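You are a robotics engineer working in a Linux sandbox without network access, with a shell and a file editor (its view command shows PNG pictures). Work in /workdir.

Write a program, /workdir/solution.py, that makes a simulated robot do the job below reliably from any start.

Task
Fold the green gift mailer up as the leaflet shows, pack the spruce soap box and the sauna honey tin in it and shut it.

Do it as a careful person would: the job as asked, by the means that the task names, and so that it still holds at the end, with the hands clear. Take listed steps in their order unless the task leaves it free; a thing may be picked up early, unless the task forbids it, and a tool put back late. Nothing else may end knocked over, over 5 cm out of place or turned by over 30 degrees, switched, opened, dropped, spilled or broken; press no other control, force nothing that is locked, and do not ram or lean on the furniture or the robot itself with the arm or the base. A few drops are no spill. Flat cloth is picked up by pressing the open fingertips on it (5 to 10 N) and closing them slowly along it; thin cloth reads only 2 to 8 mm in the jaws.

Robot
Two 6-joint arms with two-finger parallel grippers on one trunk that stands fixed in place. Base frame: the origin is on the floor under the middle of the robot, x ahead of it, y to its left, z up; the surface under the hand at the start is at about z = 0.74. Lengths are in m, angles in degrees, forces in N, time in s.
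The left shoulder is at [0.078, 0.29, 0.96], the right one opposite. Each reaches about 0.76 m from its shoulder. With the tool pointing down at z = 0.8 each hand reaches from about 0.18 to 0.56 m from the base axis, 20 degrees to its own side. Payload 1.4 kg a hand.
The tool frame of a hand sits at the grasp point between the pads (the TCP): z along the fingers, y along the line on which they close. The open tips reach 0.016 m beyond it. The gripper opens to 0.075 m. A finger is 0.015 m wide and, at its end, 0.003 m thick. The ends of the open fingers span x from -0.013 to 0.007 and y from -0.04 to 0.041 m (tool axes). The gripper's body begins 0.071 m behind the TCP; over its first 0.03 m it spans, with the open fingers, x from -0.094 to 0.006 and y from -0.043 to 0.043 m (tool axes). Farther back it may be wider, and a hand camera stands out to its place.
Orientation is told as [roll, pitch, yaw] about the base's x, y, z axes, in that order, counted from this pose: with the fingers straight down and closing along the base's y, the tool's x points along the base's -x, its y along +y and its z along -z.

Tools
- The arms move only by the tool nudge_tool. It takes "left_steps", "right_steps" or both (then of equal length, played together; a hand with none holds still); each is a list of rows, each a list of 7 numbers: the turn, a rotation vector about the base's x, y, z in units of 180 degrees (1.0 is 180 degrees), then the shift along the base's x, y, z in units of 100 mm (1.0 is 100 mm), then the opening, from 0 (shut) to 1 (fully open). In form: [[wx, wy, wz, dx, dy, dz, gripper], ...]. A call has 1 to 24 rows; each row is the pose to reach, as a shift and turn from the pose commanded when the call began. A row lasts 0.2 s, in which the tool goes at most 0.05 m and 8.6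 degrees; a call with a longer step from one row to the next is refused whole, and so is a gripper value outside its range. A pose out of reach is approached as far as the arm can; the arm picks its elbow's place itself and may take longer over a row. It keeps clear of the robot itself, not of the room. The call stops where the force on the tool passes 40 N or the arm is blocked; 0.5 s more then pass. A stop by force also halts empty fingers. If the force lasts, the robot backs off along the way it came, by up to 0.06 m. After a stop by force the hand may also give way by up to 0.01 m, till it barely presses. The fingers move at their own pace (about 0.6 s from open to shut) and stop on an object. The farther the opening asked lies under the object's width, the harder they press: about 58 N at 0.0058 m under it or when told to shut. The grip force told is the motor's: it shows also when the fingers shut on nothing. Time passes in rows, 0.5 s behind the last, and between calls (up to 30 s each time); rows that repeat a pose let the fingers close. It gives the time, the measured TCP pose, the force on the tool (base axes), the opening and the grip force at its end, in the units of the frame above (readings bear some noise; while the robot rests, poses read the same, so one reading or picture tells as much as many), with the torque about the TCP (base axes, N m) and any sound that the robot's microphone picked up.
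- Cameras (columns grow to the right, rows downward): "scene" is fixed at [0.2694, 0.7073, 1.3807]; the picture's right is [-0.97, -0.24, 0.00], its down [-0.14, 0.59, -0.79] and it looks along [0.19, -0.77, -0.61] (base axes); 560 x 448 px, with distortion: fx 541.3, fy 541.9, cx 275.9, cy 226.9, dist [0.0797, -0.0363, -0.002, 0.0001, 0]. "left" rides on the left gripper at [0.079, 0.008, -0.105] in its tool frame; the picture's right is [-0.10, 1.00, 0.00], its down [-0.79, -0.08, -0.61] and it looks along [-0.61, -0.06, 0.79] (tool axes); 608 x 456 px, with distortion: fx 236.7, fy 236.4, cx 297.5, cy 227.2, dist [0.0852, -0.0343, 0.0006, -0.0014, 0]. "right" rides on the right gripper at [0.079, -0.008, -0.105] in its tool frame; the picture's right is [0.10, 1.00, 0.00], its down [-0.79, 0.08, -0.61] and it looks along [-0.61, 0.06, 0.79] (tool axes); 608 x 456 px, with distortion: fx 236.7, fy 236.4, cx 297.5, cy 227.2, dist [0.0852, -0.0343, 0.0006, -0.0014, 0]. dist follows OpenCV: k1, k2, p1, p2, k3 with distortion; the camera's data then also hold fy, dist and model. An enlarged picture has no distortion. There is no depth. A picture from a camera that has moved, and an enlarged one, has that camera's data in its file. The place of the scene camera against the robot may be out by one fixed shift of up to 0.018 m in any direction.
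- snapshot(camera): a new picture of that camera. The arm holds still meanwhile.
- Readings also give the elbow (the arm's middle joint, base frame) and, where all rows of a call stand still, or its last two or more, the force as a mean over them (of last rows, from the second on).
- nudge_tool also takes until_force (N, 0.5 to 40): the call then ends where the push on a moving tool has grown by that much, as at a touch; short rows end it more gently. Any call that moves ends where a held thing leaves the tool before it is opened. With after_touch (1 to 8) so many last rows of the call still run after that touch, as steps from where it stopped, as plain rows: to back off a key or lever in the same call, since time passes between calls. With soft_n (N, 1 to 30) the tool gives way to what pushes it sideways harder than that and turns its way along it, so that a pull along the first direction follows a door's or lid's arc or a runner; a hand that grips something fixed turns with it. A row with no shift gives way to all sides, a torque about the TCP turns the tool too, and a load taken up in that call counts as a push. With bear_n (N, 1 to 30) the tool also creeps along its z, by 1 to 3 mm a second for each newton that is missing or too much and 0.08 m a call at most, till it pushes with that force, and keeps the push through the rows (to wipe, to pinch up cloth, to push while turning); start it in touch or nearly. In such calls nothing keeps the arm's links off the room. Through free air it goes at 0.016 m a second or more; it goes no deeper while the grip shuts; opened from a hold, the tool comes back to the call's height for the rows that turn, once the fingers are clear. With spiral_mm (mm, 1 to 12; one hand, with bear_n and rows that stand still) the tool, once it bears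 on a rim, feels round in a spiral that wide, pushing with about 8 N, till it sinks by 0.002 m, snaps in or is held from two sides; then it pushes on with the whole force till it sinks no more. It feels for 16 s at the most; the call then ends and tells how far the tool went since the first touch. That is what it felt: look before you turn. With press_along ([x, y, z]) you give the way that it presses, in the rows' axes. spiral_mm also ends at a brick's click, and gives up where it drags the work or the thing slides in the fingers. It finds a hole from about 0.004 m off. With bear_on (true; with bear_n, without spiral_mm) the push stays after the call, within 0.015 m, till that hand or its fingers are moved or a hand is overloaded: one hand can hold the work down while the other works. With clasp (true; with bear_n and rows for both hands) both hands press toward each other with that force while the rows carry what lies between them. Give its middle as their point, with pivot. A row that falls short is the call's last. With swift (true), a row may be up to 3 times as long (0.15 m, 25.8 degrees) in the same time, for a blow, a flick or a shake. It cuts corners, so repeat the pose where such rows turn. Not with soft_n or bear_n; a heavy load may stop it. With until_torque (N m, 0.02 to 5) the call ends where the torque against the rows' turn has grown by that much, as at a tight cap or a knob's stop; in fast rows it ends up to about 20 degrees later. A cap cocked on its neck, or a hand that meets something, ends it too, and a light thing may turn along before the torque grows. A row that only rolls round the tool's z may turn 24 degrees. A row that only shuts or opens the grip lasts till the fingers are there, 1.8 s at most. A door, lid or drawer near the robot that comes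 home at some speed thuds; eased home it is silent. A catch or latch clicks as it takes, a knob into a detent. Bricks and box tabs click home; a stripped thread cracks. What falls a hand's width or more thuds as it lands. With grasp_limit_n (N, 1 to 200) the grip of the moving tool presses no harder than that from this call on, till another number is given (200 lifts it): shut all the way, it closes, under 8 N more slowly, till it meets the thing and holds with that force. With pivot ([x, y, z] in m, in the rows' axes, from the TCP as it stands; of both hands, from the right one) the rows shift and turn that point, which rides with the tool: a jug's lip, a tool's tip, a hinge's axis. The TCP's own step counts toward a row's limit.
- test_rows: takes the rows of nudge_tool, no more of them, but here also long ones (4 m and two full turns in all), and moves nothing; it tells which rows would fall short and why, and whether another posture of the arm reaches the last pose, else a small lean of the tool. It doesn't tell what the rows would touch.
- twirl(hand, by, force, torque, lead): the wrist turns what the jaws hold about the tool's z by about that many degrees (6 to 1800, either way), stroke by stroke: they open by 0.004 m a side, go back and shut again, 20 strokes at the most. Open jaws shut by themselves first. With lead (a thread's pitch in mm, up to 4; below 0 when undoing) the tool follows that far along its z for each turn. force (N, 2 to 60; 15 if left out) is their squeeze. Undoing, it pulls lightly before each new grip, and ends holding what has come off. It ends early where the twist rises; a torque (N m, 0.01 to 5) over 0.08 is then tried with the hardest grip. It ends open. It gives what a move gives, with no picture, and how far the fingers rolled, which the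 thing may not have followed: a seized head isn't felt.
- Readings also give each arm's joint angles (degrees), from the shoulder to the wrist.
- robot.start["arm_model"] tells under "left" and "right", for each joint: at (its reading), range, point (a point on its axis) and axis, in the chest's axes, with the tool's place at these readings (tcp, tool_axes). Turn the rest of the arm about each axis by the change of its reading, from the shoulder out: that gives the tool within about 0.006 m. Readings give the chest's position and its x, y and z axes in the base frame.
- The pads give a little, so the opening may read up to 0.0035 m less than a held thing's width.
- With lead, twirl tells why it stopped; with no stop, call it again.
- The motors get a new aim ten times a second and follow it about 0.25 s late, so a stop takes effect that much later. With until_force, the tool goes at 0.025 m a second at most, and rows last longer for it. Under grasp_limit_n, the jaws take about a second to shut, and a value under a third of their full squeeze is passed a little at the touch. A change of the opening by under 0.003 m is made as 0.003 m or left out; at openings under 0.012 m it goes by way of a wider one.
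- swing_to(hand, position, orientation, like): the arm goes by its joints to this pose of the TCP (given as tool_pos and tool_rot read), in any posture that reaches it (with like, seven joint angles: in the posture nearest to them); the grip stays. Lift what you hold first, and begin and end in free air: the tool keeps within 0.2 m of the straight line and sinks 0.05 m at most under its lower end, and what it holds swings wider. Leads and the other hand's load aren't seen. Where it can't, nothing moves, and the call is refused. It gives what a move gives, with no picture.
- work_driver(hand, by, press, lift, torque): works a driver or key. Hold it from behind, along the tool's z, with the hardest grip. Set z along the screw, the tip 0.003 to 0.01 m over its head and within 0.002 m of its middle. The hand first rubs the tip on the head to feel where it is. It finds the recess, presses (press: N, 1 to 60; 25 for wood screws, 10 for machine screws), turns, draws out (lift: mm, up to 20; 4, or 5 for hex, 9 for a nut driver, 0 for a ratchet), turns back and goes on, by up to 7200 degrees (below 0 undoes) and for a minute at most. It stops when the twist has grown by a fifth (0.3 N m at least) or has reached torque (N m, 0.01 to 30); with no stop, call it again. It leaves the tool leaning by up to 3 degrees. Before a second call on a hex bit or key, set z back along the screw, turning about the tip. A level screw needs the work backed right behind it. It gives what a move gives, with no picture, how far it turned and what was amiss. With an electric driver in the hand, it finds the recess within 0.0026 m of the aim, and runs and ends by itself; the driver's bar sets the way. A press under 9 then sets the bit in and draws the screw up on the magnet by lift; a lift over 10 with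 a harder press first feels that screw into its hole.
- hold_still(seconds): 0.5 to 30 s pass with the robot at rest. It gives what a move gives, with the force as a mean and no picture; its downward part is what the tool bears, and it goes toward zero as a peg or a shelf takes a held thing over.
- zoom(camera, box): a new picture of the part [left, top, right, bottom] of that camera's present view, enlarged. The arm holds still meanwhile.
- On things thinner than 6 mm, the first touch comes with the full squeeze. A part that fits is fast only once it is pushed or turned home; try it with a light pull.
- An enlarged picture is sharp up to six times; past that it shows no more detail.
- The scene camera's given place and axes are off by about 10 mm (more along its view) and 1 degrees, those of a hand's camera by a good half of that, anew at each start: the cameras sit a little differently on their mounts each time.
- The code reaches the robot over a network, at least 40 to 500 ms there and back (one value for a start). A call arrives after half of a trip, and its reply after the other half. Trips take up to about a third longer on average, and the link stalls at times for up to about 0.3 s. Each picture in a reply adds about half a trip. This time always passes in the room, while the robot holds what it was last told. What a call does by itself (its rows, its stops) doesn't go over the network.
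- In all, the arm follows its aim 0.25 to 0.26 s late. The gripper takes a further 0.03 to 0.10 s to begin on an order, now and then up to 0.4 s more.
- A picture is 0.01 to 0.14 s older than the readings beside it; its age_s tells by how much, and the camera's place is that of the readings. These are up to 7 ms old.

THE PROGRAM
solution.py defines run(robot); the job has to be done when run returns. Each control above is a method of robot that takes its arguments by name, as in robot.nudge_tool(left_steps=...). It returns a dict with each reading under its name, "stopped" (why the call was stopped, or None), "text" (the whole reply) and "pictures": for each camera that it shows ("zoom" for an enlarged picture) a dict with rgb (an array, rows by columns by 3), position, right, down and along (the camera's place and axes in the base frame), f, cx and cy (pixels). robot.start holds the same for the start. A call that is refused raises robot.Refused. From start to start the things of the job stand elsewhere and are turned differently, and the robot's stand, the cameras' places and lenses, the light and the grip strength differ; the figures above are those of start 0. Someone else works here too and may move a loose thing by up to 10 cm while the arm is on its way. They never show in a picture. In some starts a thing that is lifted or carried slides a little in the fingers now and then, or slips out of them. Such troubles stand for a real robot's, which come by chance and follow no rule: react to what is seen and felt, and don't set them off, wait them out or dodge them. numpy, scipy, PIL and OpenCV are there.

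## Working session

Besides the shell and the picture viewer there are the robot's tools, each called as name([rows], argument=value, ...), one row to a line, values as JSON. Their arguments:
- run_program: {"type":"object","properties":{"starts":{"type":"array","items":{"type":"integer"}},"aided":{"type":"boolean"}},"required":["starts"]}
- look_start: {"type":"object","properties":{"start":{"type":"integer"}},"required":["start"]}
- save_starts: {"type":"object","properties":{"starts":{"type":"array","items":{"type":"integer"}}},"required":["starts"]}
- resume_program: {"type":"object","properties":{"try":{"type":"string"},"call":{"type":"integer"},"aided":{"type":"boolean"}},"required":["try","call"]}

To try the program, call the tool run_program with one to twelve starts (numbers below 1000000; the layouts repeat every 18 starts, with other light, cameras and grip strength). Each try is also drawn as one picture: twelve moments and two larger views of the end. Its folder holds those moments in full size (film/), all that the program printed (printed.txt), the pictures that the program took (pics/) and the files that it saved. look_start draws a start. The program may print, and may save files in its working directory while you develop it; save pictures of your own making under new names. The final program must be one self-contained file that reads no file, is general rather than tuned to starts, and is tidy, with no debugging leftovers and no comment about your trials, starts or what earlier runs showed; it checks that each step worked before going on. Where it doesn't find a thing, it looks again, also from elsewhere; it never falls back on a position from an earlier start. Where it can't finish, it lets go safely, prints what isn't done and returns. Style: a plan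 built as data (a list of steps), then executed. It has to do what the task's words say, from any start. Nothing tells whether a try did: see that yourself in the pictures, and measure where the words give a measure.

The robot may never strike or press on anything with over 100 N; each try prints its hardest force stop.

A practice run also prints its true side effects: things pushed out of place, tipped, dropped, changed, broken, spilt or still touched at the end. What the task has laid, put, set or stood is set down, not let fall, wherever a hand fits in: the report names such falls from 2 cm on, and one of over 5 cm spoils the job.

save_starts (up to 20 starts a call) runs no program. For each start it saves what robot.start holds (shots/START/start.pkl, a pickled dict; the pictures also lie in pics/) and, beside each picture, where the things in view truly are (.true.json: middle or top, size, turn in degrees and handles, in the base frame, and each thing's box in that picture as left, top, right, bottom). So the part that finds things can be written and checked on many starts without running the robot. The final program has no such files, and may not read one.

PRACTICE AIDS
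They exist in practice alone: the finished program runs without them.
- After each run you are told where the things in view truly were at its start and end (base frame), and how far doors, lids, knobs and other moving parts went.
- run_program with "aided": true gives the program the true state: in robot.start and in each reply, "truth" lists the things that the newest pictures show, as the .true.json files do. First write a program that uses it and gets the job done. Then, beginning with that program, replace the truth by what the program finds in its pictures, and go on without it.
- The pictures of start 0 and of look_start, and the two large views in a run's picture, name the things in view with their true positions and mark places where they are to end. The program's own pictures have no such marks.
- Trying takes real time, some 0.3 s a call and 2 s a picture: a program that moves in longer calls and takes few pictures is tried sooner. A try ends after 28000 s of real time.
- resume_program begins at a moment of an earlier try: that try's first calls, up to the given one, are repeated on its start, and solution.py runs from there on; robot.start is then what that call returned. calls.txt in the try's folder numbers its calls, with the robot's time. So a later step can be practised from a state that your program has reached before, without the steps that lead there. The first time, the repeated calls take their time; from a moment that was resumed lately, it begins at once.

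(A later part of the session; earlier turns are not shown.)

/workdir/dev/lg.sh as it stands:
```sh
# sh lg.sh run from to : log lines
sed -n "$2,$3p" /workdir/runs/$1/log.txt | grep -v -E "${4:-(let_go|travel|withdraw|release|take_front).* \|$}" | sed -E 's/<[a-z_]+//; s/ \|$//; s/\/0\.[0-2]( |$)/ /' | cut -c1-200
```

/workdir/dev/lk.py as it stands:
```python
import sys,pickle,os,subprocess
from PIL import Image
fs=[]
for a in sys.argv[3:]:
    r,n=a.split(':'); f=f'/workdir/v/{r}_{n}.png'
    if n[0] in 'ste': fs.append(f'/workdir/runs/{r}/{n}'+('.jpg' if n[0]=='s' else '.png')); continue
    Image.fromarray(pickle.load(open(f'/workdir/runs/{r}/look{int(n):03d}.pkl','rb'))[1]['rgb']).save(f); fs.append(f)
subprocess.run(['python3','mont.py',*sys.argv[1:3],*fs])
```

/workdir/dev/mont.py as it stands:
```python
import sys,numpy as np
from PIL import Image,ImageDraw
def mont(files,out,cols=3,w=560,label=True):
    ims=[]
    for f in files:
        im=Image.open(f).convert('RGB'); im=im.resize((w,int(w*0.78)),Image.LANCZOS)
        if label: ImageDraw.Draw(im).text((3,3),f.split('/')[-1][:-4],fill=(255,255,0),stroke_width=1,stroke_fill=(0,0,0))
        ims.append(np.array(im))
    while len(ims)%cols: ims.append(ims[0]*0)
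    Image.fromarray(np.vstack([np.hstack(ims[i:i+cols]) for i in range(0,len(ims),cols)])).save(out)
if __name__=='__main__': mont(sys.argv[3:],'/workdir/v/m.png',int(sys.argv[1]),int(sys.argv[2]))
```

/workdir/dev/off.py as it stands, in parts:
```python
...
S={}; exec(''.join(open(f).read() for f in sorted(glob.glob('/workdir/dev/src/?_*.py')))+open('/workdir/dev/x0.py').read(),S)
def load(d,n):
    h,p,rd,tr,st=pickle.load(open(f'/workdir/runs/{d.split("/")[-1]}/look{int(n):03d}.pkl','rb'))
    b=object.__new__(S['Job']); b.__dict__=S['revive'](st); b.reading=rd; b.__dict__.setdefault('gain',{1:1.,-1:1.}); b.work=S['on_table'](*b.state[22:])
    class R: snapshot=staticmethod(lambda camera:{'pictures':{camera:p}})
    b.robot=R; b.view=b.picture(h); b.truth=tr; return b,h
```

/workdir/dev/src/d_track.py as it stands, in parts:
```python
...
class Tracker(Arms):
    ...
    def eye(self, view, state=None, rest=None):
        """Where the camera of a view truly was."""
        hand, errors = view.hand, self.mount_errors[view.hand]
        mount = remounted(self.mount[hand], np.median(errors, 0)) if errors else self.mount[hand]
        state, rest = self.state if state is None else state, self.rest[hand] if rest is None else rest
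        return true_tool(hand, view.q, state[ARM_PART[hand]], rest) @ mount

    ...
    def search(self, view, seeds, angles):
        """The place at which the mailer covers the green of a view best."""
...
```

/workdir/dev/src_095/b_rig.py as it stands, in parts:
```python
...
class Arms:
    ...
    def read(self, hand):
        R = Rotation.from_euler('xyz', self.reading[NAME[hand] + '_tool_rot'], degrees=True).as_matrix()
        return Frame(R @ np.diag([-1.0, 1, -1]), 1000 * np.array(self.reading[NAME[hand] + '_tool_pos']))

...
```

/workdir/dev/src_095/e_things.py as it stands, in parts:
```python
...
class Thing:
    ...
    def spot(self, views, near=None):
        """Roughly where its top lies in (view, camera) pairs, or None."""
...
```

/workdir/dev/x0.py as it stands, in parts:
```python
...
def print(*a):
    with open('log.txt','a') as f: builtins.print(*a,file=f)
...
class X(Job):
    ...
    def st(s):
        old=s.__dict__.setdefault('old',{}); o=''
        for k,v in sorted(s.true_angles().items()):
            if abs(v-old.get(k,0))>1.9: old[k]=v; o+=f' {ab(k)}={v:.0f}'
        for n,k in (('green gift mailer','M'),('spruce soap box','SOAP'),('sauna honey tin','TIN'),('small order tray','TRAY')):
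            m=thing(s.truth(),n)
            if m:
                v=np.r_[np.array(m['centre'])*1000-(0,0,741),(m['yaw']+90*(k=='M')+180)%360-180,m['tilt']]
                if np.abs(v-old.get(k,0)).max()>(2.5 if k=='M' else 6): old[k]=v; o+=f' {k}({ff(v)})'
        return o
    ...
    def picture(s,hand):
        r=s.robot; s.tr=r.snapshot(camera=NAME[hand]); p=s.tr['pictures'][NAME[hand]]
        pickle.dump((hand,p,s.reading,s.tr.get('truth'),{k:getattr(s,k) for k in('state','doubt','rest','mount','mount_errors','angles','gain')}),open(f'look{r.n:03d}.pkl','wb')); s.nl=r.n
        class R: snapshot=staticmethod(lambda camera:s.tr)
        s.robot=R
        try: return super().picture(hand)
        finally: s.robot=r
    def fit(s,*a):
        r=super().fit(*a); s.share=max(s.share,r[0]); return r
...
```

```bash
cd /workdir/dev && sh lg.sh 098_start43 338 376 "NOTHING" | cut -c1-100 | sed -n '1,2p;15,40p'; python3 lk.py 3 560 098_start43:381 098_start43:383 098_start43:t399 098_start43:426 098_start43:428 098_start43:t444
```

```text
Trouble in the step "pack the sauna honey tin": the sauna honey tin has left the jaws.
360 set_down l -24,159,66 e0,0,1 F0,0,-1 g14 
373 withdraw l -63,143,84 e3,-3,0 F3,-2,-1 g30 
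375 travel r -21,-249,135 e-1,1,0 F-2,0,-1 g70 
376 travel r -21,-252,134 e-1,-2,-1 F0,0,0 g70 
377 travel l -61,364,105 e5,0,0 F-2,0,0 g74 
378 travel l -71,363,105 e-4,-1,0 F-3,0,0 g74 
379  find sauna  414,173,-16 414,181,-96
380 travel l -47,268,106 e-6,-1,1 F-5,0,-1 g74 
381  find sauna  416,173,24 414,181,-96
382 pick l -68,270,35 e-14,0,-2 F0,-1,2 g74 
383  find sauna  407,176,38 414,181,-96
384 pick l -59,270,36 e-5,0,-1 F1,0,0 g7 
385 touch_down l -61,270,30 e-6,-1,0 F0,1,2 g7 
386 touch_down l -60,270,28 e-5,0,-1 F0,1,2 g7 
387 touch_down l -59,269,27 e-5,-1,0 F0,0,1 g7 
388 touch_down l -59,269,26 e-5,-1,0 F0,0,2 g7 
389 touch_down l -59,269,24 e-5,-1,0 F0,1,2 g7 
390 touch_down l -59,269,22 e-5,-1,0 F1,0,2 g7 
391 touch_down l -59,269,21 e-5,-1,0 F1,0,2 g7 
392 touch_down l -59,269,19 e-5,-1,0 F0,-1,2 g7 
393 touch_down l -59,270,18 e-4,0,0 F-2,0,4 g7 
394 touch_down l -59,270,17 e-5,-1,1 F-5,0,12 g7 
395 pick l -56,269,33 e-2,-1,2 F0,1,2 g74 
396 pick l -61,269,15 e-7,-1,0 F0,-1,1 g74 
397 pick l -60,269,8 e-5,-1,-1 F0,1,2 g74/0.3
398 pick l -57,271,9 e-2,1,0 F-4,0,6 g55/7.9
```

View /workdir/v/m.png

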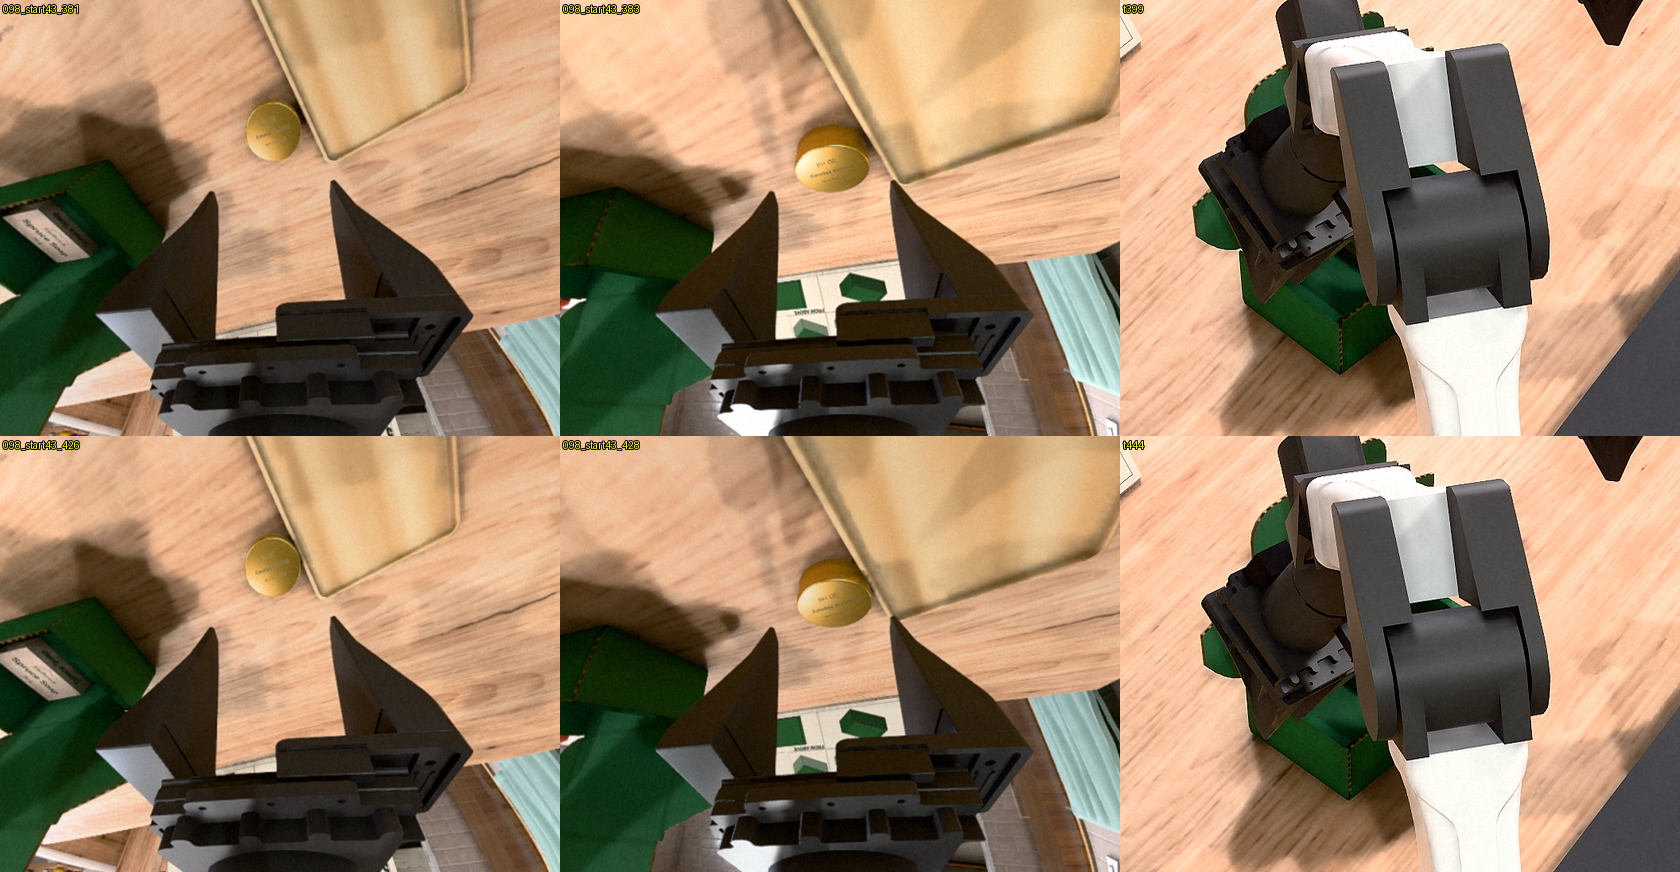

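```bash
cd /workdir/dev && grep -c "touch_down<pick" ../runs/09[1458]_*/log.txt | grep -v ":0"; sh lg.sh 098_start44 312 326 | cut -c1-130; echo; sh lg.sh 098_start48 404 450 | cut -c1-130
```

```text
../runs/091_start16/log.txt:8
../runs/094_start29/log.txt:6
../runs/098_start43/log.txt:20
../runs/098_start50/log.txt:6
../runs/098_start52/log.txt:6
331  find sauna  344,217,21 355,221,-50
332 pick l -145,296,34 e-7,4,-3 F-2,1,1 g72 | TIN(336,197,12,-51,0)
333  find sauna  None 336,197,-51
334 pick l -134,289,19 e4,-2,4 F-6,3,22 g72 | TIN(347,188,12,-52,0)
Trouble in the step "pack the sauna honey tin": the fingers have come down on the sauna honey tin.
341  find sauna  337,182,-16 348,187,-52
343  find sauna  337,182,20 348,187,-52
344 pick l -151,258,33 e-14,3,-4 F1,-1,2 g75 
345  find sauna  335,182,-12 348,187,-52

425 press_lid r -49,19,71 e17,-1,13 F1,-4,12 g43/3.6
426 press_lid r -42,23,64 e24,3,20 F-2,-3,16 g42/5.8
427 press_lid r -42,22,57 e24,2,17 F-5,-6,22 g43/8.4 | L=62
   ! stopped in row 6 (right hand): the held thing left the tool; the commanded pose is now the measured one []
429 press_lid r -58,22,77 e10,2,7 F3,1,-2 g42/1.8 | M(393,-70,1,-12,1) SOAP(395,-112,13,166,1)
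430 release l -27,85,61 e-3,3,-2 F4,-2,0 g0/39.6 | T=122 M(391,-63,1,-10,0) SOAP(395,-105,11,168,0) TIN(402,-34,11,-134,0)
431 withdraw l -37,130,135 e-1,3,-6 F0,0,-2 g0/40.9 | lw=92 T=107
434 travel r -53,25,113 e3,5,3 F-1,2,-1 g42 | L=42 T=93 M(396,-64,1,-12,0)
435 travel r -59,19,97 e-3,-1,-3 F-1,0,4 g42/0.7 | L=52 T=88 M(399,-68,1,-13,0) TIN(411,-40,11,-137,0)
436 press_lid r -61,19,68 e-5,-1,-3 F0,0,5 g42 | L=71 T=85 M(402,-68,0,-13,0) SOAP(402,-111,11,165,0)
437 press_lid r -68,18,67 e-4,-2,-5 F2,2,0 g42/1.0 | T=81
438 press_lid r -72,18,53 e-6,-2,-5 F1,-1,4 g42/0.6 | L=81 T=73 M(399,-69,0,-12,0)
439 press_lid r -65,22,45 e1,2,1 F-4,-3,17 g42/2.0 | L=85 T=65 M(406,-67,0,-14,0) TIN(418,-38,11,-138,0)
440 press_lid r -62,24,42 e4,4,2 F-7,-5,21 g42/3.0 | M(410,-66,0,-14,0) SOAP(409,-108,11,164,0)
441 press_lid r -70,17,68 e-2,-3,-2 F1,-1,-2 g42/0.3 | L=73 T=63
442 withdraw r -97,-1,106 e-3,0,-2 F1,2,0 g42 | L=50 M(407,-66,0,-13,0)
443 shut r -93,-135,119 e-3,-5,-1 F2,1,0 g42 
445  look r 0.79 d16,-5,-3 W396,-63,-12 L=51/50 T=103/64
448  look r 0.77 d0,-2,1 W397,-62,-12 L=52/50 T=63/64
Trouble in the step "shut the lid": the lid has not stayed shut.
455  look l 1.00 d-1,3,-1 W398,-64,-12 L=54/50
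457 settle l -14,84,72 e1,-1,0 F-2,1,2 g0/38.6
458 pin l -15,83,65 e0,-1,-1 F-2,1,1 g0/38.3
459 pin l -17,86,59 e-2,1,-6 F-1,1,23 g0/38.8
462 open_lid r -28,-52,149 e-7,-7,-5 F2,1,0 g0/38.8 | B=89 L=-5 T=61
463 open_lid r -25,-142,152 e-3,-7,-3 F2,1,0 g0/38.7
465  look r 0.97 d4,1,-1 W399,-65,-13 L=-4/-5 T=59/nan
467 lead_tuck r 54,-130,221 e-4,0,-3 F-3,-1,-1 g52 
468 lead_tuck r 31,11,191 e-8,-9,-6 F3,3,1 g52 | T=63
469 lead_tuck r -30,8,121 e-1,-12,-5 F1,1,1 g46/0.4 | L=33 T=104
470 push_on r -28,9,117 e3,-11,-6 F0,-1,4 g41 | T=110
471 push_on r -33,11,111 e4,-9,-4 F-1,-1,4 g38/1.8 | L=38
472 push_on r -39,13,101 e2,-7,-2 F-1,0,4 g38/2.0 | L=45
473 push_on r -44,13,92 e-1,-7,-3 F-1,-2,4 g38/1.6 | L=53 T=107
474 push_on r -45,12,85 e-5,-8,-4 F-1,-1,4 g38/1.7 | L=58 T=105
475 push_on r -44,12,82 e-6,-8,-3 F-3,-2,6 g38/2.5
476 push_on r -43,12,75 e-7,-8,-5 F-2,-2,5 g38/1.7 | L=64 T=111
477 push_on r -43,12,72 e-7,-8,-5 F-3,-1,5 g38/1.8 | L=67
```

```bash
cd /workdir/dev && sh lg.sh 098_start52 1 150 "(let_go|travel|withdraw|release|take_front|pin).* \|$" | grep -E "look r|look l 0\.[0-6]|bench|ckpt|Trouble|M\(" | cut -c1-170 | head -44; for s in 43 47; do grep -E "flatten_top" ../runs/098_start$s/log.txt | grep -E "F\S*,(1[0-9]|2[0-9]) " | cut -c1-100; done
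```

```text
1  look r 0.91 d67,-66,7 W246,-93,9 | M(284,-105,0,11,0) SOAP(294,262,12,-99,0) TIN(385,240,12,-109,0) TRAY(338,251,4,-103,0)
4  look r 0.98 d16,-20,-5 W247,-91,9
7  look r 0.98 d1,-13,0 W257,-93,9
== ckpt 0 call 8 t=5.2 find the mailer and the tray | 284,-105,0,11,0
bench 376,-105,-22 tray 339,248,162
16  look r 0.84 d15,-15,2 W249,-97,10
19  look r 0.82 d3,-1,-1 W246,-98,10
23 drag l -56,123,2 e29,15,-3 F-2,0,0 g6 r 32,-132,4 e24,-4,-2 F-3,-1,2 g5/0.0 | M(318,-108,1,6,0)
24 drag l -28,133,0 e14,14,-6 F-6,1,6 g5 r 35,-132,3 e16,-4,-3 F-4,1,6 g5/0.0 | M(330,-104,1,2,0)
25 drag l 2,140,-2 e2,14,-7 F-7,-1,11 g5 r 37,-132,2 e9,-6,-4 F-6,1,13 g5/0.1 | M(344,-99,1,-3,0)
31  look r 0.89 d12,-15,0 W311,-93,-4
42  look r 0.87 d17,-7,2 W310,-93,-4
45  look r 0.85 d3,0,-1 W308,-93,-4
49 drag l -74,120,2 e15,14,-3 F-5,-1,6 g6 r 45,-130,3 e24,-3,-1 F-1,0,1 g5/0.0 | M(376,-96,0,-10,0)
50 drag l -58,129,0 e1,12,-5 F-8,-4,11 g5 r 47,-131,2 e22,-4,-3 F-3,-1,5 g5/0.5 | M(385,-94,1,-13,0)
51 drag l -38,137,-1 e-10,11,-6 F-9,-5,14 g5 r 48,-132,1 e20,-6,-4 F1,3,13 g5/0.1 | M(395,-94,1,-16,0)
52 drag l -43,139,5 e-5,2,-1 F5,-1,-2 g6 r 47,-133,8 e-1,-1,0 F-3,-1,1 g5/0.0 | M(395,-91,1,-16,0)
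57  look r 0.92 d6,-16,0 W364,-88,-17
63  look r 0.92 d21,0,-3 W355,-88,-18
Trouble in the step "slide the blank there": the blank does not follow the hands.
78  look r 0.84 d19,0,1 W354,-89,-17
81  look r 0.79 d2,0,0 W353,-88,-17
85 drag l -11,134,2 e16,3,-3 F-6,1,7 g5 r 15,-126,4 e1,-7,-2 F-8,4,16 g6/1.5 | M(399,-96,1,-16,0)
86 drag l -7,133,1 e6,4,-4 F-5,0,13 g4 r 24,-129,5 e2,-7,-1 F-7,4,12 g6/2.6 | M(402,-100,1,-15,0)
87 drag l -3,132,1 e-3,6,-5 F-8,1,15 g4 r 30,-133,4 e2,-7,-2 F-8,6,14 g6/2.2 | M(404,-104,1,-15,0)
93  look r 0.86 d1,-3,-1 W361,-102,-15
103  look r 0.83 d19,1,1 W362,-103,-15
106  look r 0.81 d3,-1,-1 W360,-101,-15
118  look r 0.88 d3,2,-1 W355,-102,-16
128  look r 0.84 d19,-1,1 W360,-103,-16
131  look r 0.80 d3,-1,0 W358,-101,-16
143  look r 0.86 d6,2,-1 W356,-102,-18
149  look r 0.93 d20,0,1 W362,-99,-18
== ckpt 2 call 150 t=126.4 slide the blank there | 404,-104,1,-15,0
152  look r 0.99 d-8,0,3 W367,-101,-18
168 lift_edge l -128,62,24 e-2,0,-1 F-2,1,2 g67 | M(405,-101,1,-17,1)
176 lift_edge l -129,61,26 e-3,-1,1 F0,0,2 g67 | B=12 lo=2 ro=2 M(406,-101,12,-17,12)
181 raise_front l 16,59,143 e7,3,4 F-6,1,-2 g40/0.3 | B=73 F=4 M(443,-112,52,-18,73)
```

```bash
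cd /workdir/dev && for s in 43 47 52 40 42 44; do echo "$s: $(grep -E '^[0-9]+ flatten_top' ../runs/098_start$s/log.txt | sed -n '2p;5p' | cut -d' ' -f3-6,9-10 | tr '\n' ';')"; done; echo; cat ../runs/09[1458]_*/log.txt | grep -A1 -E "^[0-9]+ pick.* g7[345]" | grep find | awk '{print $3,($4=="None")}' | sort | uniq -c; sh lg.sh 098_start48 384 403 | cut -c1-130; grep "ckpt 21" ../runs/098_start48/log.txt
```

```text
43: l -30,83,45 e-10,-3,-13 F1,-1,2;r -28,-83,50 e-8,2,-8 F1,2,3;
47: l -31,82,43 e-11,-4,-15 F2,-2,4;r -30,-81,49 e-10,4,-9 F2,2,3;
52: l -20,86,60 e0,1,-1 F-3,-2,20 li=86 lt=94;r -31,-85,48 e-11,3,-10 F1,2,5;
40: l -21,83,57 e-1,-2,-1 F1,-1,17 li=86 lt=94;r -23,-85,63 e-3,1,-1 F-5,-3,20 ri=86 rt=94;
42: l -21,86,60 e-1,0,-1 F-3,2,18 li=86 lt=94;r -22,-86,61 e-2,1,0 F-4,-1,21 ri=86 rt=94;
44: l -29,83,51 e-9,-3,-10 F0,0,2;r -22,-85,62 e-2,1,-2 F-2,-2,16 ri=86 rt=94;

     29 sauna 0
      8 sauna 1
     40 spruce 0
405 bend_tuck r 46,7,187 e-3,-5,-3 F-5,-3,0 g3/9.8 | L=4 T=-3
406 bend_tuck r 59,5,170 e-2,-7,2 F-2,0,3 g3/9.3 | B=87 L=-10 T=89
407 bend_tuck r 42,9,182 e-2,-3,0 F0,0,-2 g20 | L=0 T=44 M(406,-69,1,-6,0) SOAP(412,-111,12,172,0)
408 bend_tuck r 41,9,182 e-2,-3,-1 F-1,0,-2 g42 
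410  look r 0.84 d-5,-3,2 W396,-68,-6 L=-1/0 T=49/44
== ckpt 21 call 411 t=609.9 fold the tuck flap | B=87 F=90 lbe=90 lfe=91 li=86 lo=90 lt=94 lw=93 L=0 rbe=90 rfe=90 ri=87 ro=90 rt=
412 lead_tuck r 34,12,196 e-5,-8,-3 F3,1,2 g52 | B=89
413 lead_tuck r -32,11,124 e-3,-9,-2 F-1,2,4 g46/0.3 | B=91 lw=95 L=39 T=97
414 push_on r -30,11,117 e-2,-9,-2 F-5,-3,5 g40/0.7 | L=41 T=109
415 push_on r -33,12,108 e-2,-8,-1 F-4,-2,4 g40 | T=112
416 push_on r -33,14,101 e1,-6,1 F-2,-2,6 g38/1.9 | L=44 T=117
417 push_on r -37,16,94 e3,-4,3 F-3,-3,10 g38/5.1 | lw=97 L=48
418 push_on r -38,15,86 e7,-5,5 F-4,-3,14 g39/5.6 | L=54
419 push_on r -40,17,82 e11,-3,8 F-4,-4,14 g39/7.2 | L=56
420 push_on r -40,17,77 e18,-3,13 F-6,-6,19 g40/7.0
421 push_on r -41,19,73 e26,-1,20 F-3,-6,20 g41/18.0 | L=59
422 push_on r -41,19,69 e27,-1,24 F-5,-8,25 g41/19.8
423 press_lid r -49,16,76 e7,-4,5 F2,1,-1 g42/1.4 | T=125 M(401,-70,1,-8,0)
424 press_lid r -55,16,77 e9,-4,5 F6,2,1 g42/2.9 | M(398,-71,1,-10,0) SOAP(402,-113,12,168,0)
== ckpt 21 call 411 t=609.9 fold the tuck flap | B=87 F=90 lbe=90 lfe=91 li=86 lo=90 lt=94 lw=93 L=0 rbe=90 rfe=90 ri=87 ro=90 rt=93 rw=95 T=44 406,-69,1,-6,0
```

```bash
cd /workdir/dev && for d in ../runs/098_* ../runs/095_*; do echo "$(basename $d): $(grep -E '^[0-9]+ pin<hold_left' $d/log.txt | sed -n '2p' | cut -d' ' -f4-6) rel $(grep -E '^[0-9]+ release<park l' $d/log.txt | tail -1 | cut -d' ' -f4-5) | $(grep -E '^[0-9]+ push_on<lead' $d/log.txt | head -9 | sed -E 's/.* F[-0-9]+,[-0-9]+,([-0-9]+) .*/\1/' | tr '\n' ' ') $(grep 'ckpt 21' $d/log.txt | grep -o -E '(lw|rw|B|T)=[-0-9]+' | tr '\n' ' ')"; done; ls ../runs/098_start48/film | tail -5; python3 lk.py 3 560 098_start48:s411 098_start48:410 098_start48:445
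```

```text
098_start40: -18,87,61 e-3,2,-4 F-2,2,23 rel -27,86,69 e-1,-1,-1 | 3 4 5 6 6 6 7 6 5  B=88 lw=94 rw=91 T=44 
098_start41: -14,87,61 e1,2,-4 F-4,3,22 rel -16,93,70 e1,0,-1 | 4 3 5 6 6 5 6 5 6  B=88 lw=92 rw=92 T=44 
098_start42: -16,86,60 e-2,2,-6 F0,3,21 rel -17,88,67 e2,-1,-1 | 5 5 5 6 6 6 5 6 5  B=88 lw=94 rw=93 T=43 
098_start43:  rel -66,40,27 e-6,2,-3 |  
098_start44: -17,86,61 e-5,3,-5 F1,0,21 rel -23,87,69 e-1,0,-1 | 4 4 5 7 6 6 5 5 5  B=88 lw=93 rw=93 T=44 
098_start45: -18,87,60 e-7,4,-8 F-4,1,23 rel -23,94,65 e-5,1,-4 | 5 6 6 6 5 5 6 7 5  B=88 lw=91 rw=91 T=44 
098_start47: -16,85,60 e-3,3,-5 F2,2,22 rel -20,94,69 e0,1,-1 | 5 6 6 6 6 5 4 5 6  B=88 lw=93 rw=91 T=41 
098_start48: -18,84,58 e-3,0,-7 F1,-1,18 rel -21,86,68 e0,0,-1 | 5 4 6 10 14 14 19 20 25  B=87 lw=93 rw=95 T=44 
098_start50: -16,88,59 e-1,3,-5 F-1,2,20 rel -17,92,67 e1,2,-1 | 6 5 3 6 5 5 5 6 4  B=88 lw=93 rw=91 T=39 
098_start52: -16,86,60 e2,0,-6 F1,1,22 rel -12,85,68 e2,-3,-1 | 5 6 7 7 6 6 6 7 7  B=89 lw=92 rw=95 T=49 
095_start27: -13,85,61 e2,1,-4 F-2,0,19 rel -12,84,69 e3,-2,0 | 5 4 5 7 5 6 6 6 5  B=89 lw=94 rw=91 T=43 
095_start28: -18,87,61 e-4,2,-5 F0,0,20 rel -26,90,68 e-3,-2,0 | 4 5 6 6 6 6 6 6 6  B=89 lw=94 rw=91 T=42 
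095_start31: -17,86,60 e-2,1,-5 F-1,2,21 rel -20,90,67 e-1,1,-1 | 5 5 3 5 3 4 5 5 4  B=88 lw=93 rw=91 T=41 
095_start33: -15,85,61 e0,0,-4 F0,1,20 rel -15,88,70 e2,0,0 | 6 5 5 6 6 6 6 6 5  B=88 lw=93 rw=95 T=42 
095_start34: -15,87,60 e0,3,-5 F-2,1,21 rel -15,89,69 e2,0,0 | 5 6 6 6 6 6 6 6 5  B=89 lw=100 rw=91 T=48 
095_start35: -16,87,60 e-4,4,-4 F-1,1,19 rel -19,88,64 e4,-3,0 | 5 3 4 1 -1 3 3 3 4  B=89 lw=96 rw=91 T=42 
095_start36: -17,86,61 e-3,3,-3 F-2,2,21 rel -20,88,70 e1,1,1 | 4 6 7 7 5 7 7 7 7  B=88 lw=93 rw=100 T=44 
095_start37: -14,86,59 e1,1,-5 F-2,-2,16 rel -9,89,65 e6,4,0 | 5 4 3 6 6 4 7 6 5  B=89 lw=93 rw=93 T=44 
095_start38: -13,86,60 e2,2,-5 F-1,1,20 rel -13,93,69 e3,-1,0 | 4 5 6 6 4 5 4 4 5  B=89 lw=94 rw=91 T=41 
095_start39: -16,86,60 e-5,2,-7 F-1,0,21 rel -15,85,66 e-1,-1,-3 | 5 3 6 5 5 5 5 5 5  B=89 lw=94 rw=93 T=43 
07_510s.png
08_594s.png
09_666s.png
10_696s.png
11_746s.png
```

View /workdir/v/m.png

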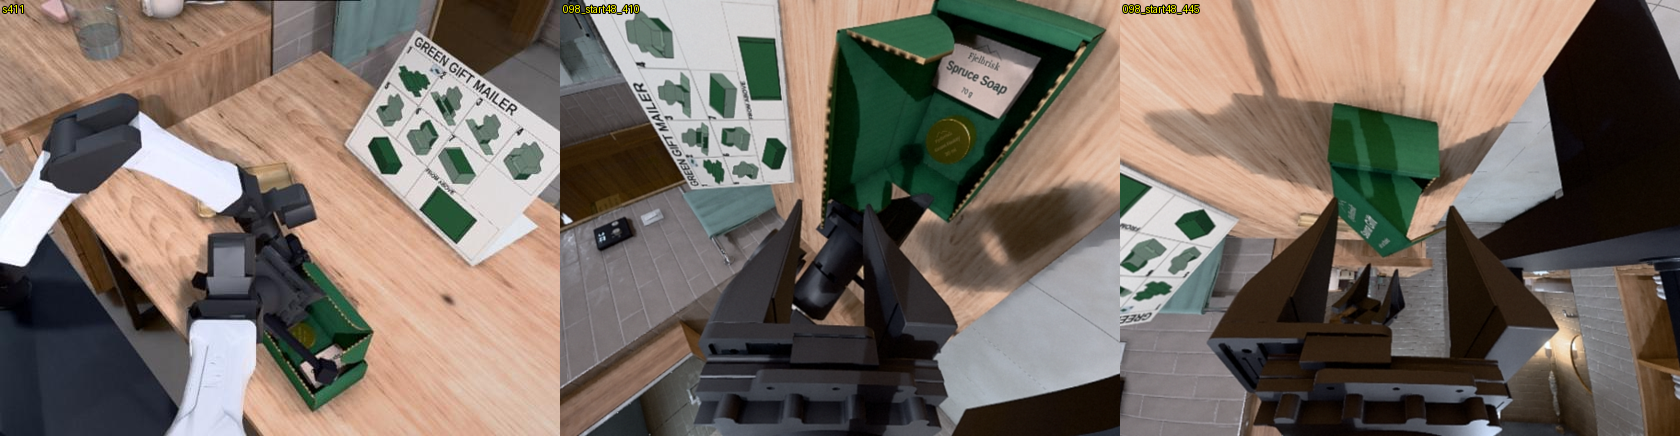

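```bash
cd /workdir/dev && cat off.py && cat > cl.py <<'P'
from off import *
import glob,re
for d in sorted(glob.glob('/workdir/runs/09[1458]_*')):
    L=open(d+'/log.txt').read().split('\n'); o=[]
    for i,l in enumerate(L):
        if ' find ' in l and ' pick' in L[i-1] and ' find ' in L[i-2]:
            n=int(l.split()[0]); th=S['TIN'] if 'sauna' in l else S['SOAP']
            p=np.array(eval(L[i-2].split()[3]),float)
            b,h=load(d.split('/')[-1],n); v=b.picture(h); sp=th.spot([(v,b.eye(v))],p)
            f=sp and th.fit(v,b.eye(v),sp)
            o.append(f"{th.name[1]}:{sp and round(np.linalg.norm(sp.t[:2]-p[:2]))}/{f and round(np.linalg.norm(f.t[:2]-p[:2]))}"+(f'@{n}' if not f else ''))
    print(d[-11:].replace('_start',':'),*o,end=' | ')
P
python3 cl.py
```

```text
import glob,pickle,re,sys,numpy as np,cv2
S={}; exec(''.join(open(f).read() for f in sorted(glob.glob('/workdir/dev/src/?_*.py')))+open('/workdir/dev/x0.py').read(),S)
def load(d,n):
    h,p,rd,tr,st=pickle.load(open(f'/workdir/runs/{d.split("/")[-1]}/look{int(n):03d}.pkl','rb'))
    b=object.__new__(S['Job']); b.__dict__=S['revive'](st); b.reading=rd; b.__dict__.setdefault('gain',{1:1.,-1:1.}); b.work=S['on_table'](*b.state[22:])
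    class R: snapshot=staticmethod(lambda camera:{'pictures':{camera:p}})
    b.robot=R; b.view=b.picture(h); b.truth=tr; return b,h
/091:0 p:9/8 a:17/None@350 a:22/None@360 a:24/None@375 a:26/None@391 a:125/None@411 | 091:13 p:6/3 a:12/3 | 091:16 p:4/4 p:3/1 p:4/4 a:7/3 | 091:19 p:6/7 a:11/2 | 091:21 p:0/2 a:16/None@348 | 091:22 p:6/4 a:12/1 | 091:23 p:13/7 a:12/5 | 091:25 p:3/4 a:12/5 | 091:26 p:4/1 p:3/1 p:0/0 p:0/0 | 091:27 p:3/1 a:13/1 | 094:18 p:7/5 a:9/1 | 094:20 p:8/7 a:15/7 | 094:21 p:0/1 a:16/None@373 | 094:24 p:4/2 a:13/6 | 094:26 p:3/1 a:12/3 | 094:28 | 094:29 p:0/12 p:4/14 p:4/13 a:9/1 a:11/4 | 094:30 p:7/5 a:12/5 | 094:33 | 094:35 p:7/5 a:13/None@333 | 095:27 p:3/2 a:11/1 | 095:28 p:6/3 a:12/3 | 095:31 p:7/1 a:13/3 | 095:33 p:7/5 a:46/67 a:12/3 | 095:34 p:3/4 a:12/4 | 095:35 p:3/7 a:13/None@302 | 095:36 p:8/7 a:15/1 | 095:37 p:7/3 a:9/3 | 095:38 p:7/5 a:7/4 | 095:39 p:0/2 a:17/None@346 | 098:40 p:9/0 a:12/1 | 098:41 p:11/7 a:12/5 | 098:42 p:4/1 a:13/6 | 098:43 p:3/0 a:12/5 a:16/9 a:13/None@428 a:16/None@473 | 098:44 p:0/1 a:36/None@333 a:11/3 | 098:45 p:3/2 a:13/1 | 098:47 p:3/9 a:9/1 | 098:48 p:9/6 a:15/9 | 098:50 p:9/3 a:11/1 | 098:52 p:6/6 a:9/0 | 
```

```bash
cd /workdir/dev && cat > cl.py <<'P'
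from off import *
import glob,re
T=S['TRAY']
for d in sorted(glob.glob('/workdir/runs/09[458]_*')):
    txt=open(d+'/log.txt').read(); L=txt.split('\n'); o=[]
    m=re.search(r'tray (\S+)',txt)
    if m[1]=='None': print(d,'no tray'); continue
    tray=S['on_table'](*eval(m[1]),749)
    for i,l in enumerate(L):
        if ' find ' in l and ' pick' in L[i+1] and 'None' not in l and ' pick' not in L[i-1]:
            n=int(l.split()[0]); p=np.array(eval(l.split()[3]),float)[:2]; tp=np.array(eval(l.split()[4]),float)[:2]
            b,h=load(d,n); v=b.view; tt=[t for t in b.truth if t['name']=='small order tray']
            if not tt: continue
            want=np.array(tt[0]['centre'][:2])*1000-tp
            sp=T.spot([(v,b.eye(v))],tray.t); f=T.fit(v,b.eye(v),sp or tray)
            e=lambda q:q and round(np.linalg.norm(q.t[:2]-p-want)+1.0*abs((q.yaw-tt[0]['yaw']+90)%180-90))
            o.append(f"{e(tray)}/{e(sp)}/{e(f)}".replace('None','-'))
    print(d[-11:].replace('_start',':'),*o,end=' | ')
P
python3 cl.py
```

```text
Traceback (most recent call last):
  File "/workdir/dev/cl.py", line 8, in <module>
    tray=S['on_table'](*eval(m[1]),749)
                        ~~~~^^^^^^
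  File "<string>", line 1
    |
    ^
SyntaxError: invalid syntax
```

```bash
cd /workdir/dev; wc -l src/*.py; cat src/f_hands.py
```

```text
  225 src/a_geo.py
  158 src/b_rig.py
  145 src/c_see.py
  164 src/d_track.py
  101 src/e_things.py
  164 src/f_hands.py
  630 src/g_job.py
   52 src/h_plan.py
 1639 total


# ---------------------------------------------------------------- moves that the steps share
class Hands(Tracker):
    """Looking before touching, holding the mailer, and letting it go."""

    def __init__(self, robot):
        super().__init__(robot)
        self.holding, self.carries = dict.fromkeys(NAME), dict.fromkeys(NAME, False)
        self.bench = None

    def check(self, fine, trouble):
        if not fine:
            raise Trouble(trouble)

    def must(self, hand, *poses, **options):
        self.check(self.go(hand, *poses, **options), f'the {NAME[hand]} arm did not get through its move')

    def settle(self, hand, pose):
        """Goes to a pose and makes up for what the readings show to be amiss; gives the shift that this took."""
        shift = np.zeros(3)
        self.must(hand, pose, step=15)
        for _ in range(3):
            miss = pose.point - self.tip(hand)
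            if np.linalg.norm(miss) < 2:
                break
            shift = shift + 0.7 * np.clip(miss, -8, 8)
            self.must(hand, pose.but(shift))
        return shift

    def push_on(self, hand, poses):
        """Pushes through poses one by one, making up for how far the finger has given way; gives that shift."""
        shift = np.zeros(3)
        for pose in poses:
            shift = np.clip(shift + np.clip(0.8 * (self.miss(hand) - shift), -8, 8) * (1, 0, 1), -20, 20)
            self.must(hand, pose.but(shift), step=10)
            self.check(np.linalg.norm(self.tip(hand) - pose.point) < 26, 'the flap does not give way')
        return shift

    def touch_down(self, hand, pose, heights, **options):
        """Lowers a hand over a pose through heights till it bears on something; gives that height."""
        for height in heights:
            self.must(hand, pose.but(height * UP), step=8, **options)
            if self.force(hand)[2] > 7:
                break
        return height

    def easiest(self, hand, poses, places, enough=16):
        """The first of these poses that the arm reaches well with the mailer at all these places, else the best."""
        return max(poses, key=lambda pose: min(enough, *(ease(hand, place @ pose.tool) for place in places)))

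    def park(self, hand, aside=180):
        """Takes a hand aside, to where it sees the whole mailer."""
        self.release(hand)
        poses = [Pose((u, aside * hand, 135), leaning(hand, camera, (OUTWARD, 20)), 70)
                 for camera in (125, 155) for u in (-20, 20, 60, -60)]
        self.travel(hand, self.easiest(hand, poses, [self.work]), max(125, self.tool(hand)(TIP)[2]))

    def inspect(self, hand, loose=None, guesses=(), moved=3.0):
        """Looks at the mailer from aside; again if it was far from its place, and if need be with the other hand."""
        for hand in (hand, hand, -hand, hand):
            self.park(hand)
            before = self.tip(hand)
            if self.look(hand, loose, moved, guesses) and np.linalg.norm(self.tip(hand) - before) < 45:
                return
        raise Trouble('the mailer is not to be seen')

    def approach(self, hand, pose, height, loose=None, guesses=()):
        """Travels to a pose and looks from there, and again if the mailer was not where it was thought to be."""
        self.release(hand)
        inspected = False
        for _ in range(4):
            self.check(self.travel(hand, pose, height), f'the {NAME[hand]} hand does not get to the mailer')
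            before = self.tip(hand)
            if not self.look(hand, loose, guesses=guesses) and not inspected:
                self.inspect(hand, loose, guesses, 20)
                inspected = True
            elif np.linalg.norm(self.tip(hand) - before) < 15:
                return
        raise Trouble('the mailer does not keep its place')

    def withdraw(self, hand, distance=80):
        pose = self.here(hand) if hand in self.adrift else self.pose[hand].but(push=None)
        self.go(hand, pose, pose.but(-distance * pose.R[:, 2]))

    def release(self, hand):
        if self.holding[hand] == 'front wall':
            pose = self.pose[hand].but(push=None)
            self.go(hand, pose, pose.but(opening=20), pose.but(-5 * U, opening=40, R=turn(V, -10) @ pose.R))
        elif self.holding[hand]:
            self.go(hand, self.pose[hand].but(point=self.tip(hand) + 9 * UP, push=None))
        if self.holding[hand]:
            self.withdraw(hand, 40 if 'flap' in self.holding[hand] else 90)
        self.holding[hand] = None

    def pin(self, hand, what, point, R, opening, force, loose=None):
        """Presses the fingertips on a point of the mailer, and stays."""
        lowest = min(R[2] @ (x, side * (opening / 2 + 3), 0) for x in (-8, 7) for side in (-1, 1))
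        pose, push = Pose(point - lowest * UP, R, opening), 0.5 * force
        self.approach(hand, pose.but(-28 * R[:, 2]), point[2] + 75, loose)
        if not opening:
            pose = pose.but(self.settle(hand, pose.but(7 * UP)))
        self.must(hand, pose.but(6 * UP), pose.but(UP), step=8)
        self.holding[hand] = what
        if 'flap' in what:
            self.angles.update(base=0, back=self.angles['back'] + self.angles['base'])
        for _ in range(4):
            self.must(hand, pose.but(push=-push * UP))
            self.check(abs(self.tip(hand)[2] - pose.point[2]) < 14, f'the fingers have missed the {what}')
            lack = force - self.force(hand)[2]
            if lack < 3:
                break
            push += 0.5 * lack
        self.check(lack < force / 2, f'the {what} is not held down')

    def off_bench(self):
        """How far the mailer lies from its working place, as a share of what is allowed."""
        off = self.bench.inv @ self.work
        return max(np.linalg.norm(off.t / (12, 12 if off.t[1] > 0 else 18, 1)), abs(off.yaw) / 4)

    def take_front(self, hand):
        if self.holding[-hand] or hand * self.tool(-hand).t[1] > -140:
            self.park(-hand)
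        walled = self.angles[NAME[hand] + ' outer'] > 60
        pose = Pose((-55, hand * 32, 35) if walled else (-55, hand * 38, 30), leaning(hand, OUTWARD, (OUTWARD, 42)), 42)
        self.approach(hand, pose.but(-60 * pose.R[:, 2]), 95, {'back': 4})
        self.must(hand, pose)
        self.must(hand, *[pose.but(opening=opening) for opening in (25, 10, 0, 0)], grasp_limit_n=200)
        self.holding[hand] = 'front wall'
        self.check(0.8 < self.width(hand) < 9, 'the front wall is not in the jaws')
        self.angles['front'] = 90
        self.pose[hand] = pose.but(UP * (self.tip(hand)[2] - pose.point[2]), opening=0)

    def hold_front(self, hand):
        """Takes the front wall with one hand, draws the mailer to its working place and bears down on it."""
        if self.holding[hand] != 'front wall' or hand in self.adrift:
            self.take_front(hand)
        if self.off_bench() > 1.2:
            if self.tip(-hand)[2] < 110:
                self.park(-hand)
            self.shift_work(self.bench)
            self.must(hand, self.pose[hand].but(push=None), step=15)
        if self.pose[hand].push is None:
            self.must(hand, self.pose[hand].but(push=-12 * UP))

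    def set_down(self, hand):
        """Lowers what a hand carries till it rests on something."""
        pose = self.here(hand)
        for drop in np.arange(0, pose.point[2] - 6, 5):
            if not self.go(hand, pose.but(-drop * UP)) or self.force(hand)[2] > 7:
                break

    def let_go(self):
        """Frees both hands from whatever they carry or touch."""
        for hand in sorted(NAME, key=lambda hand: bool(self.holding[hand])):
            if self.carries[hand] and self.width(hand) > 15:
                self.set_down(hand)
            self.carries[hand] = False
            _, aside, height = self.tool(hand)(TIP)
            if hand in self.pose and not self.holding[hand] and height < (215 if abs(aside) < 150 else 100):
                pose = self.here(hand)
                self.go(hand, pose.but(opening=min(75, max(30, self.width(hand) + 8))), grasp_limit_n=200)
                self.withdraw(hand, np.clip(240 - height, 40, 90))
            self.release(hand)
```

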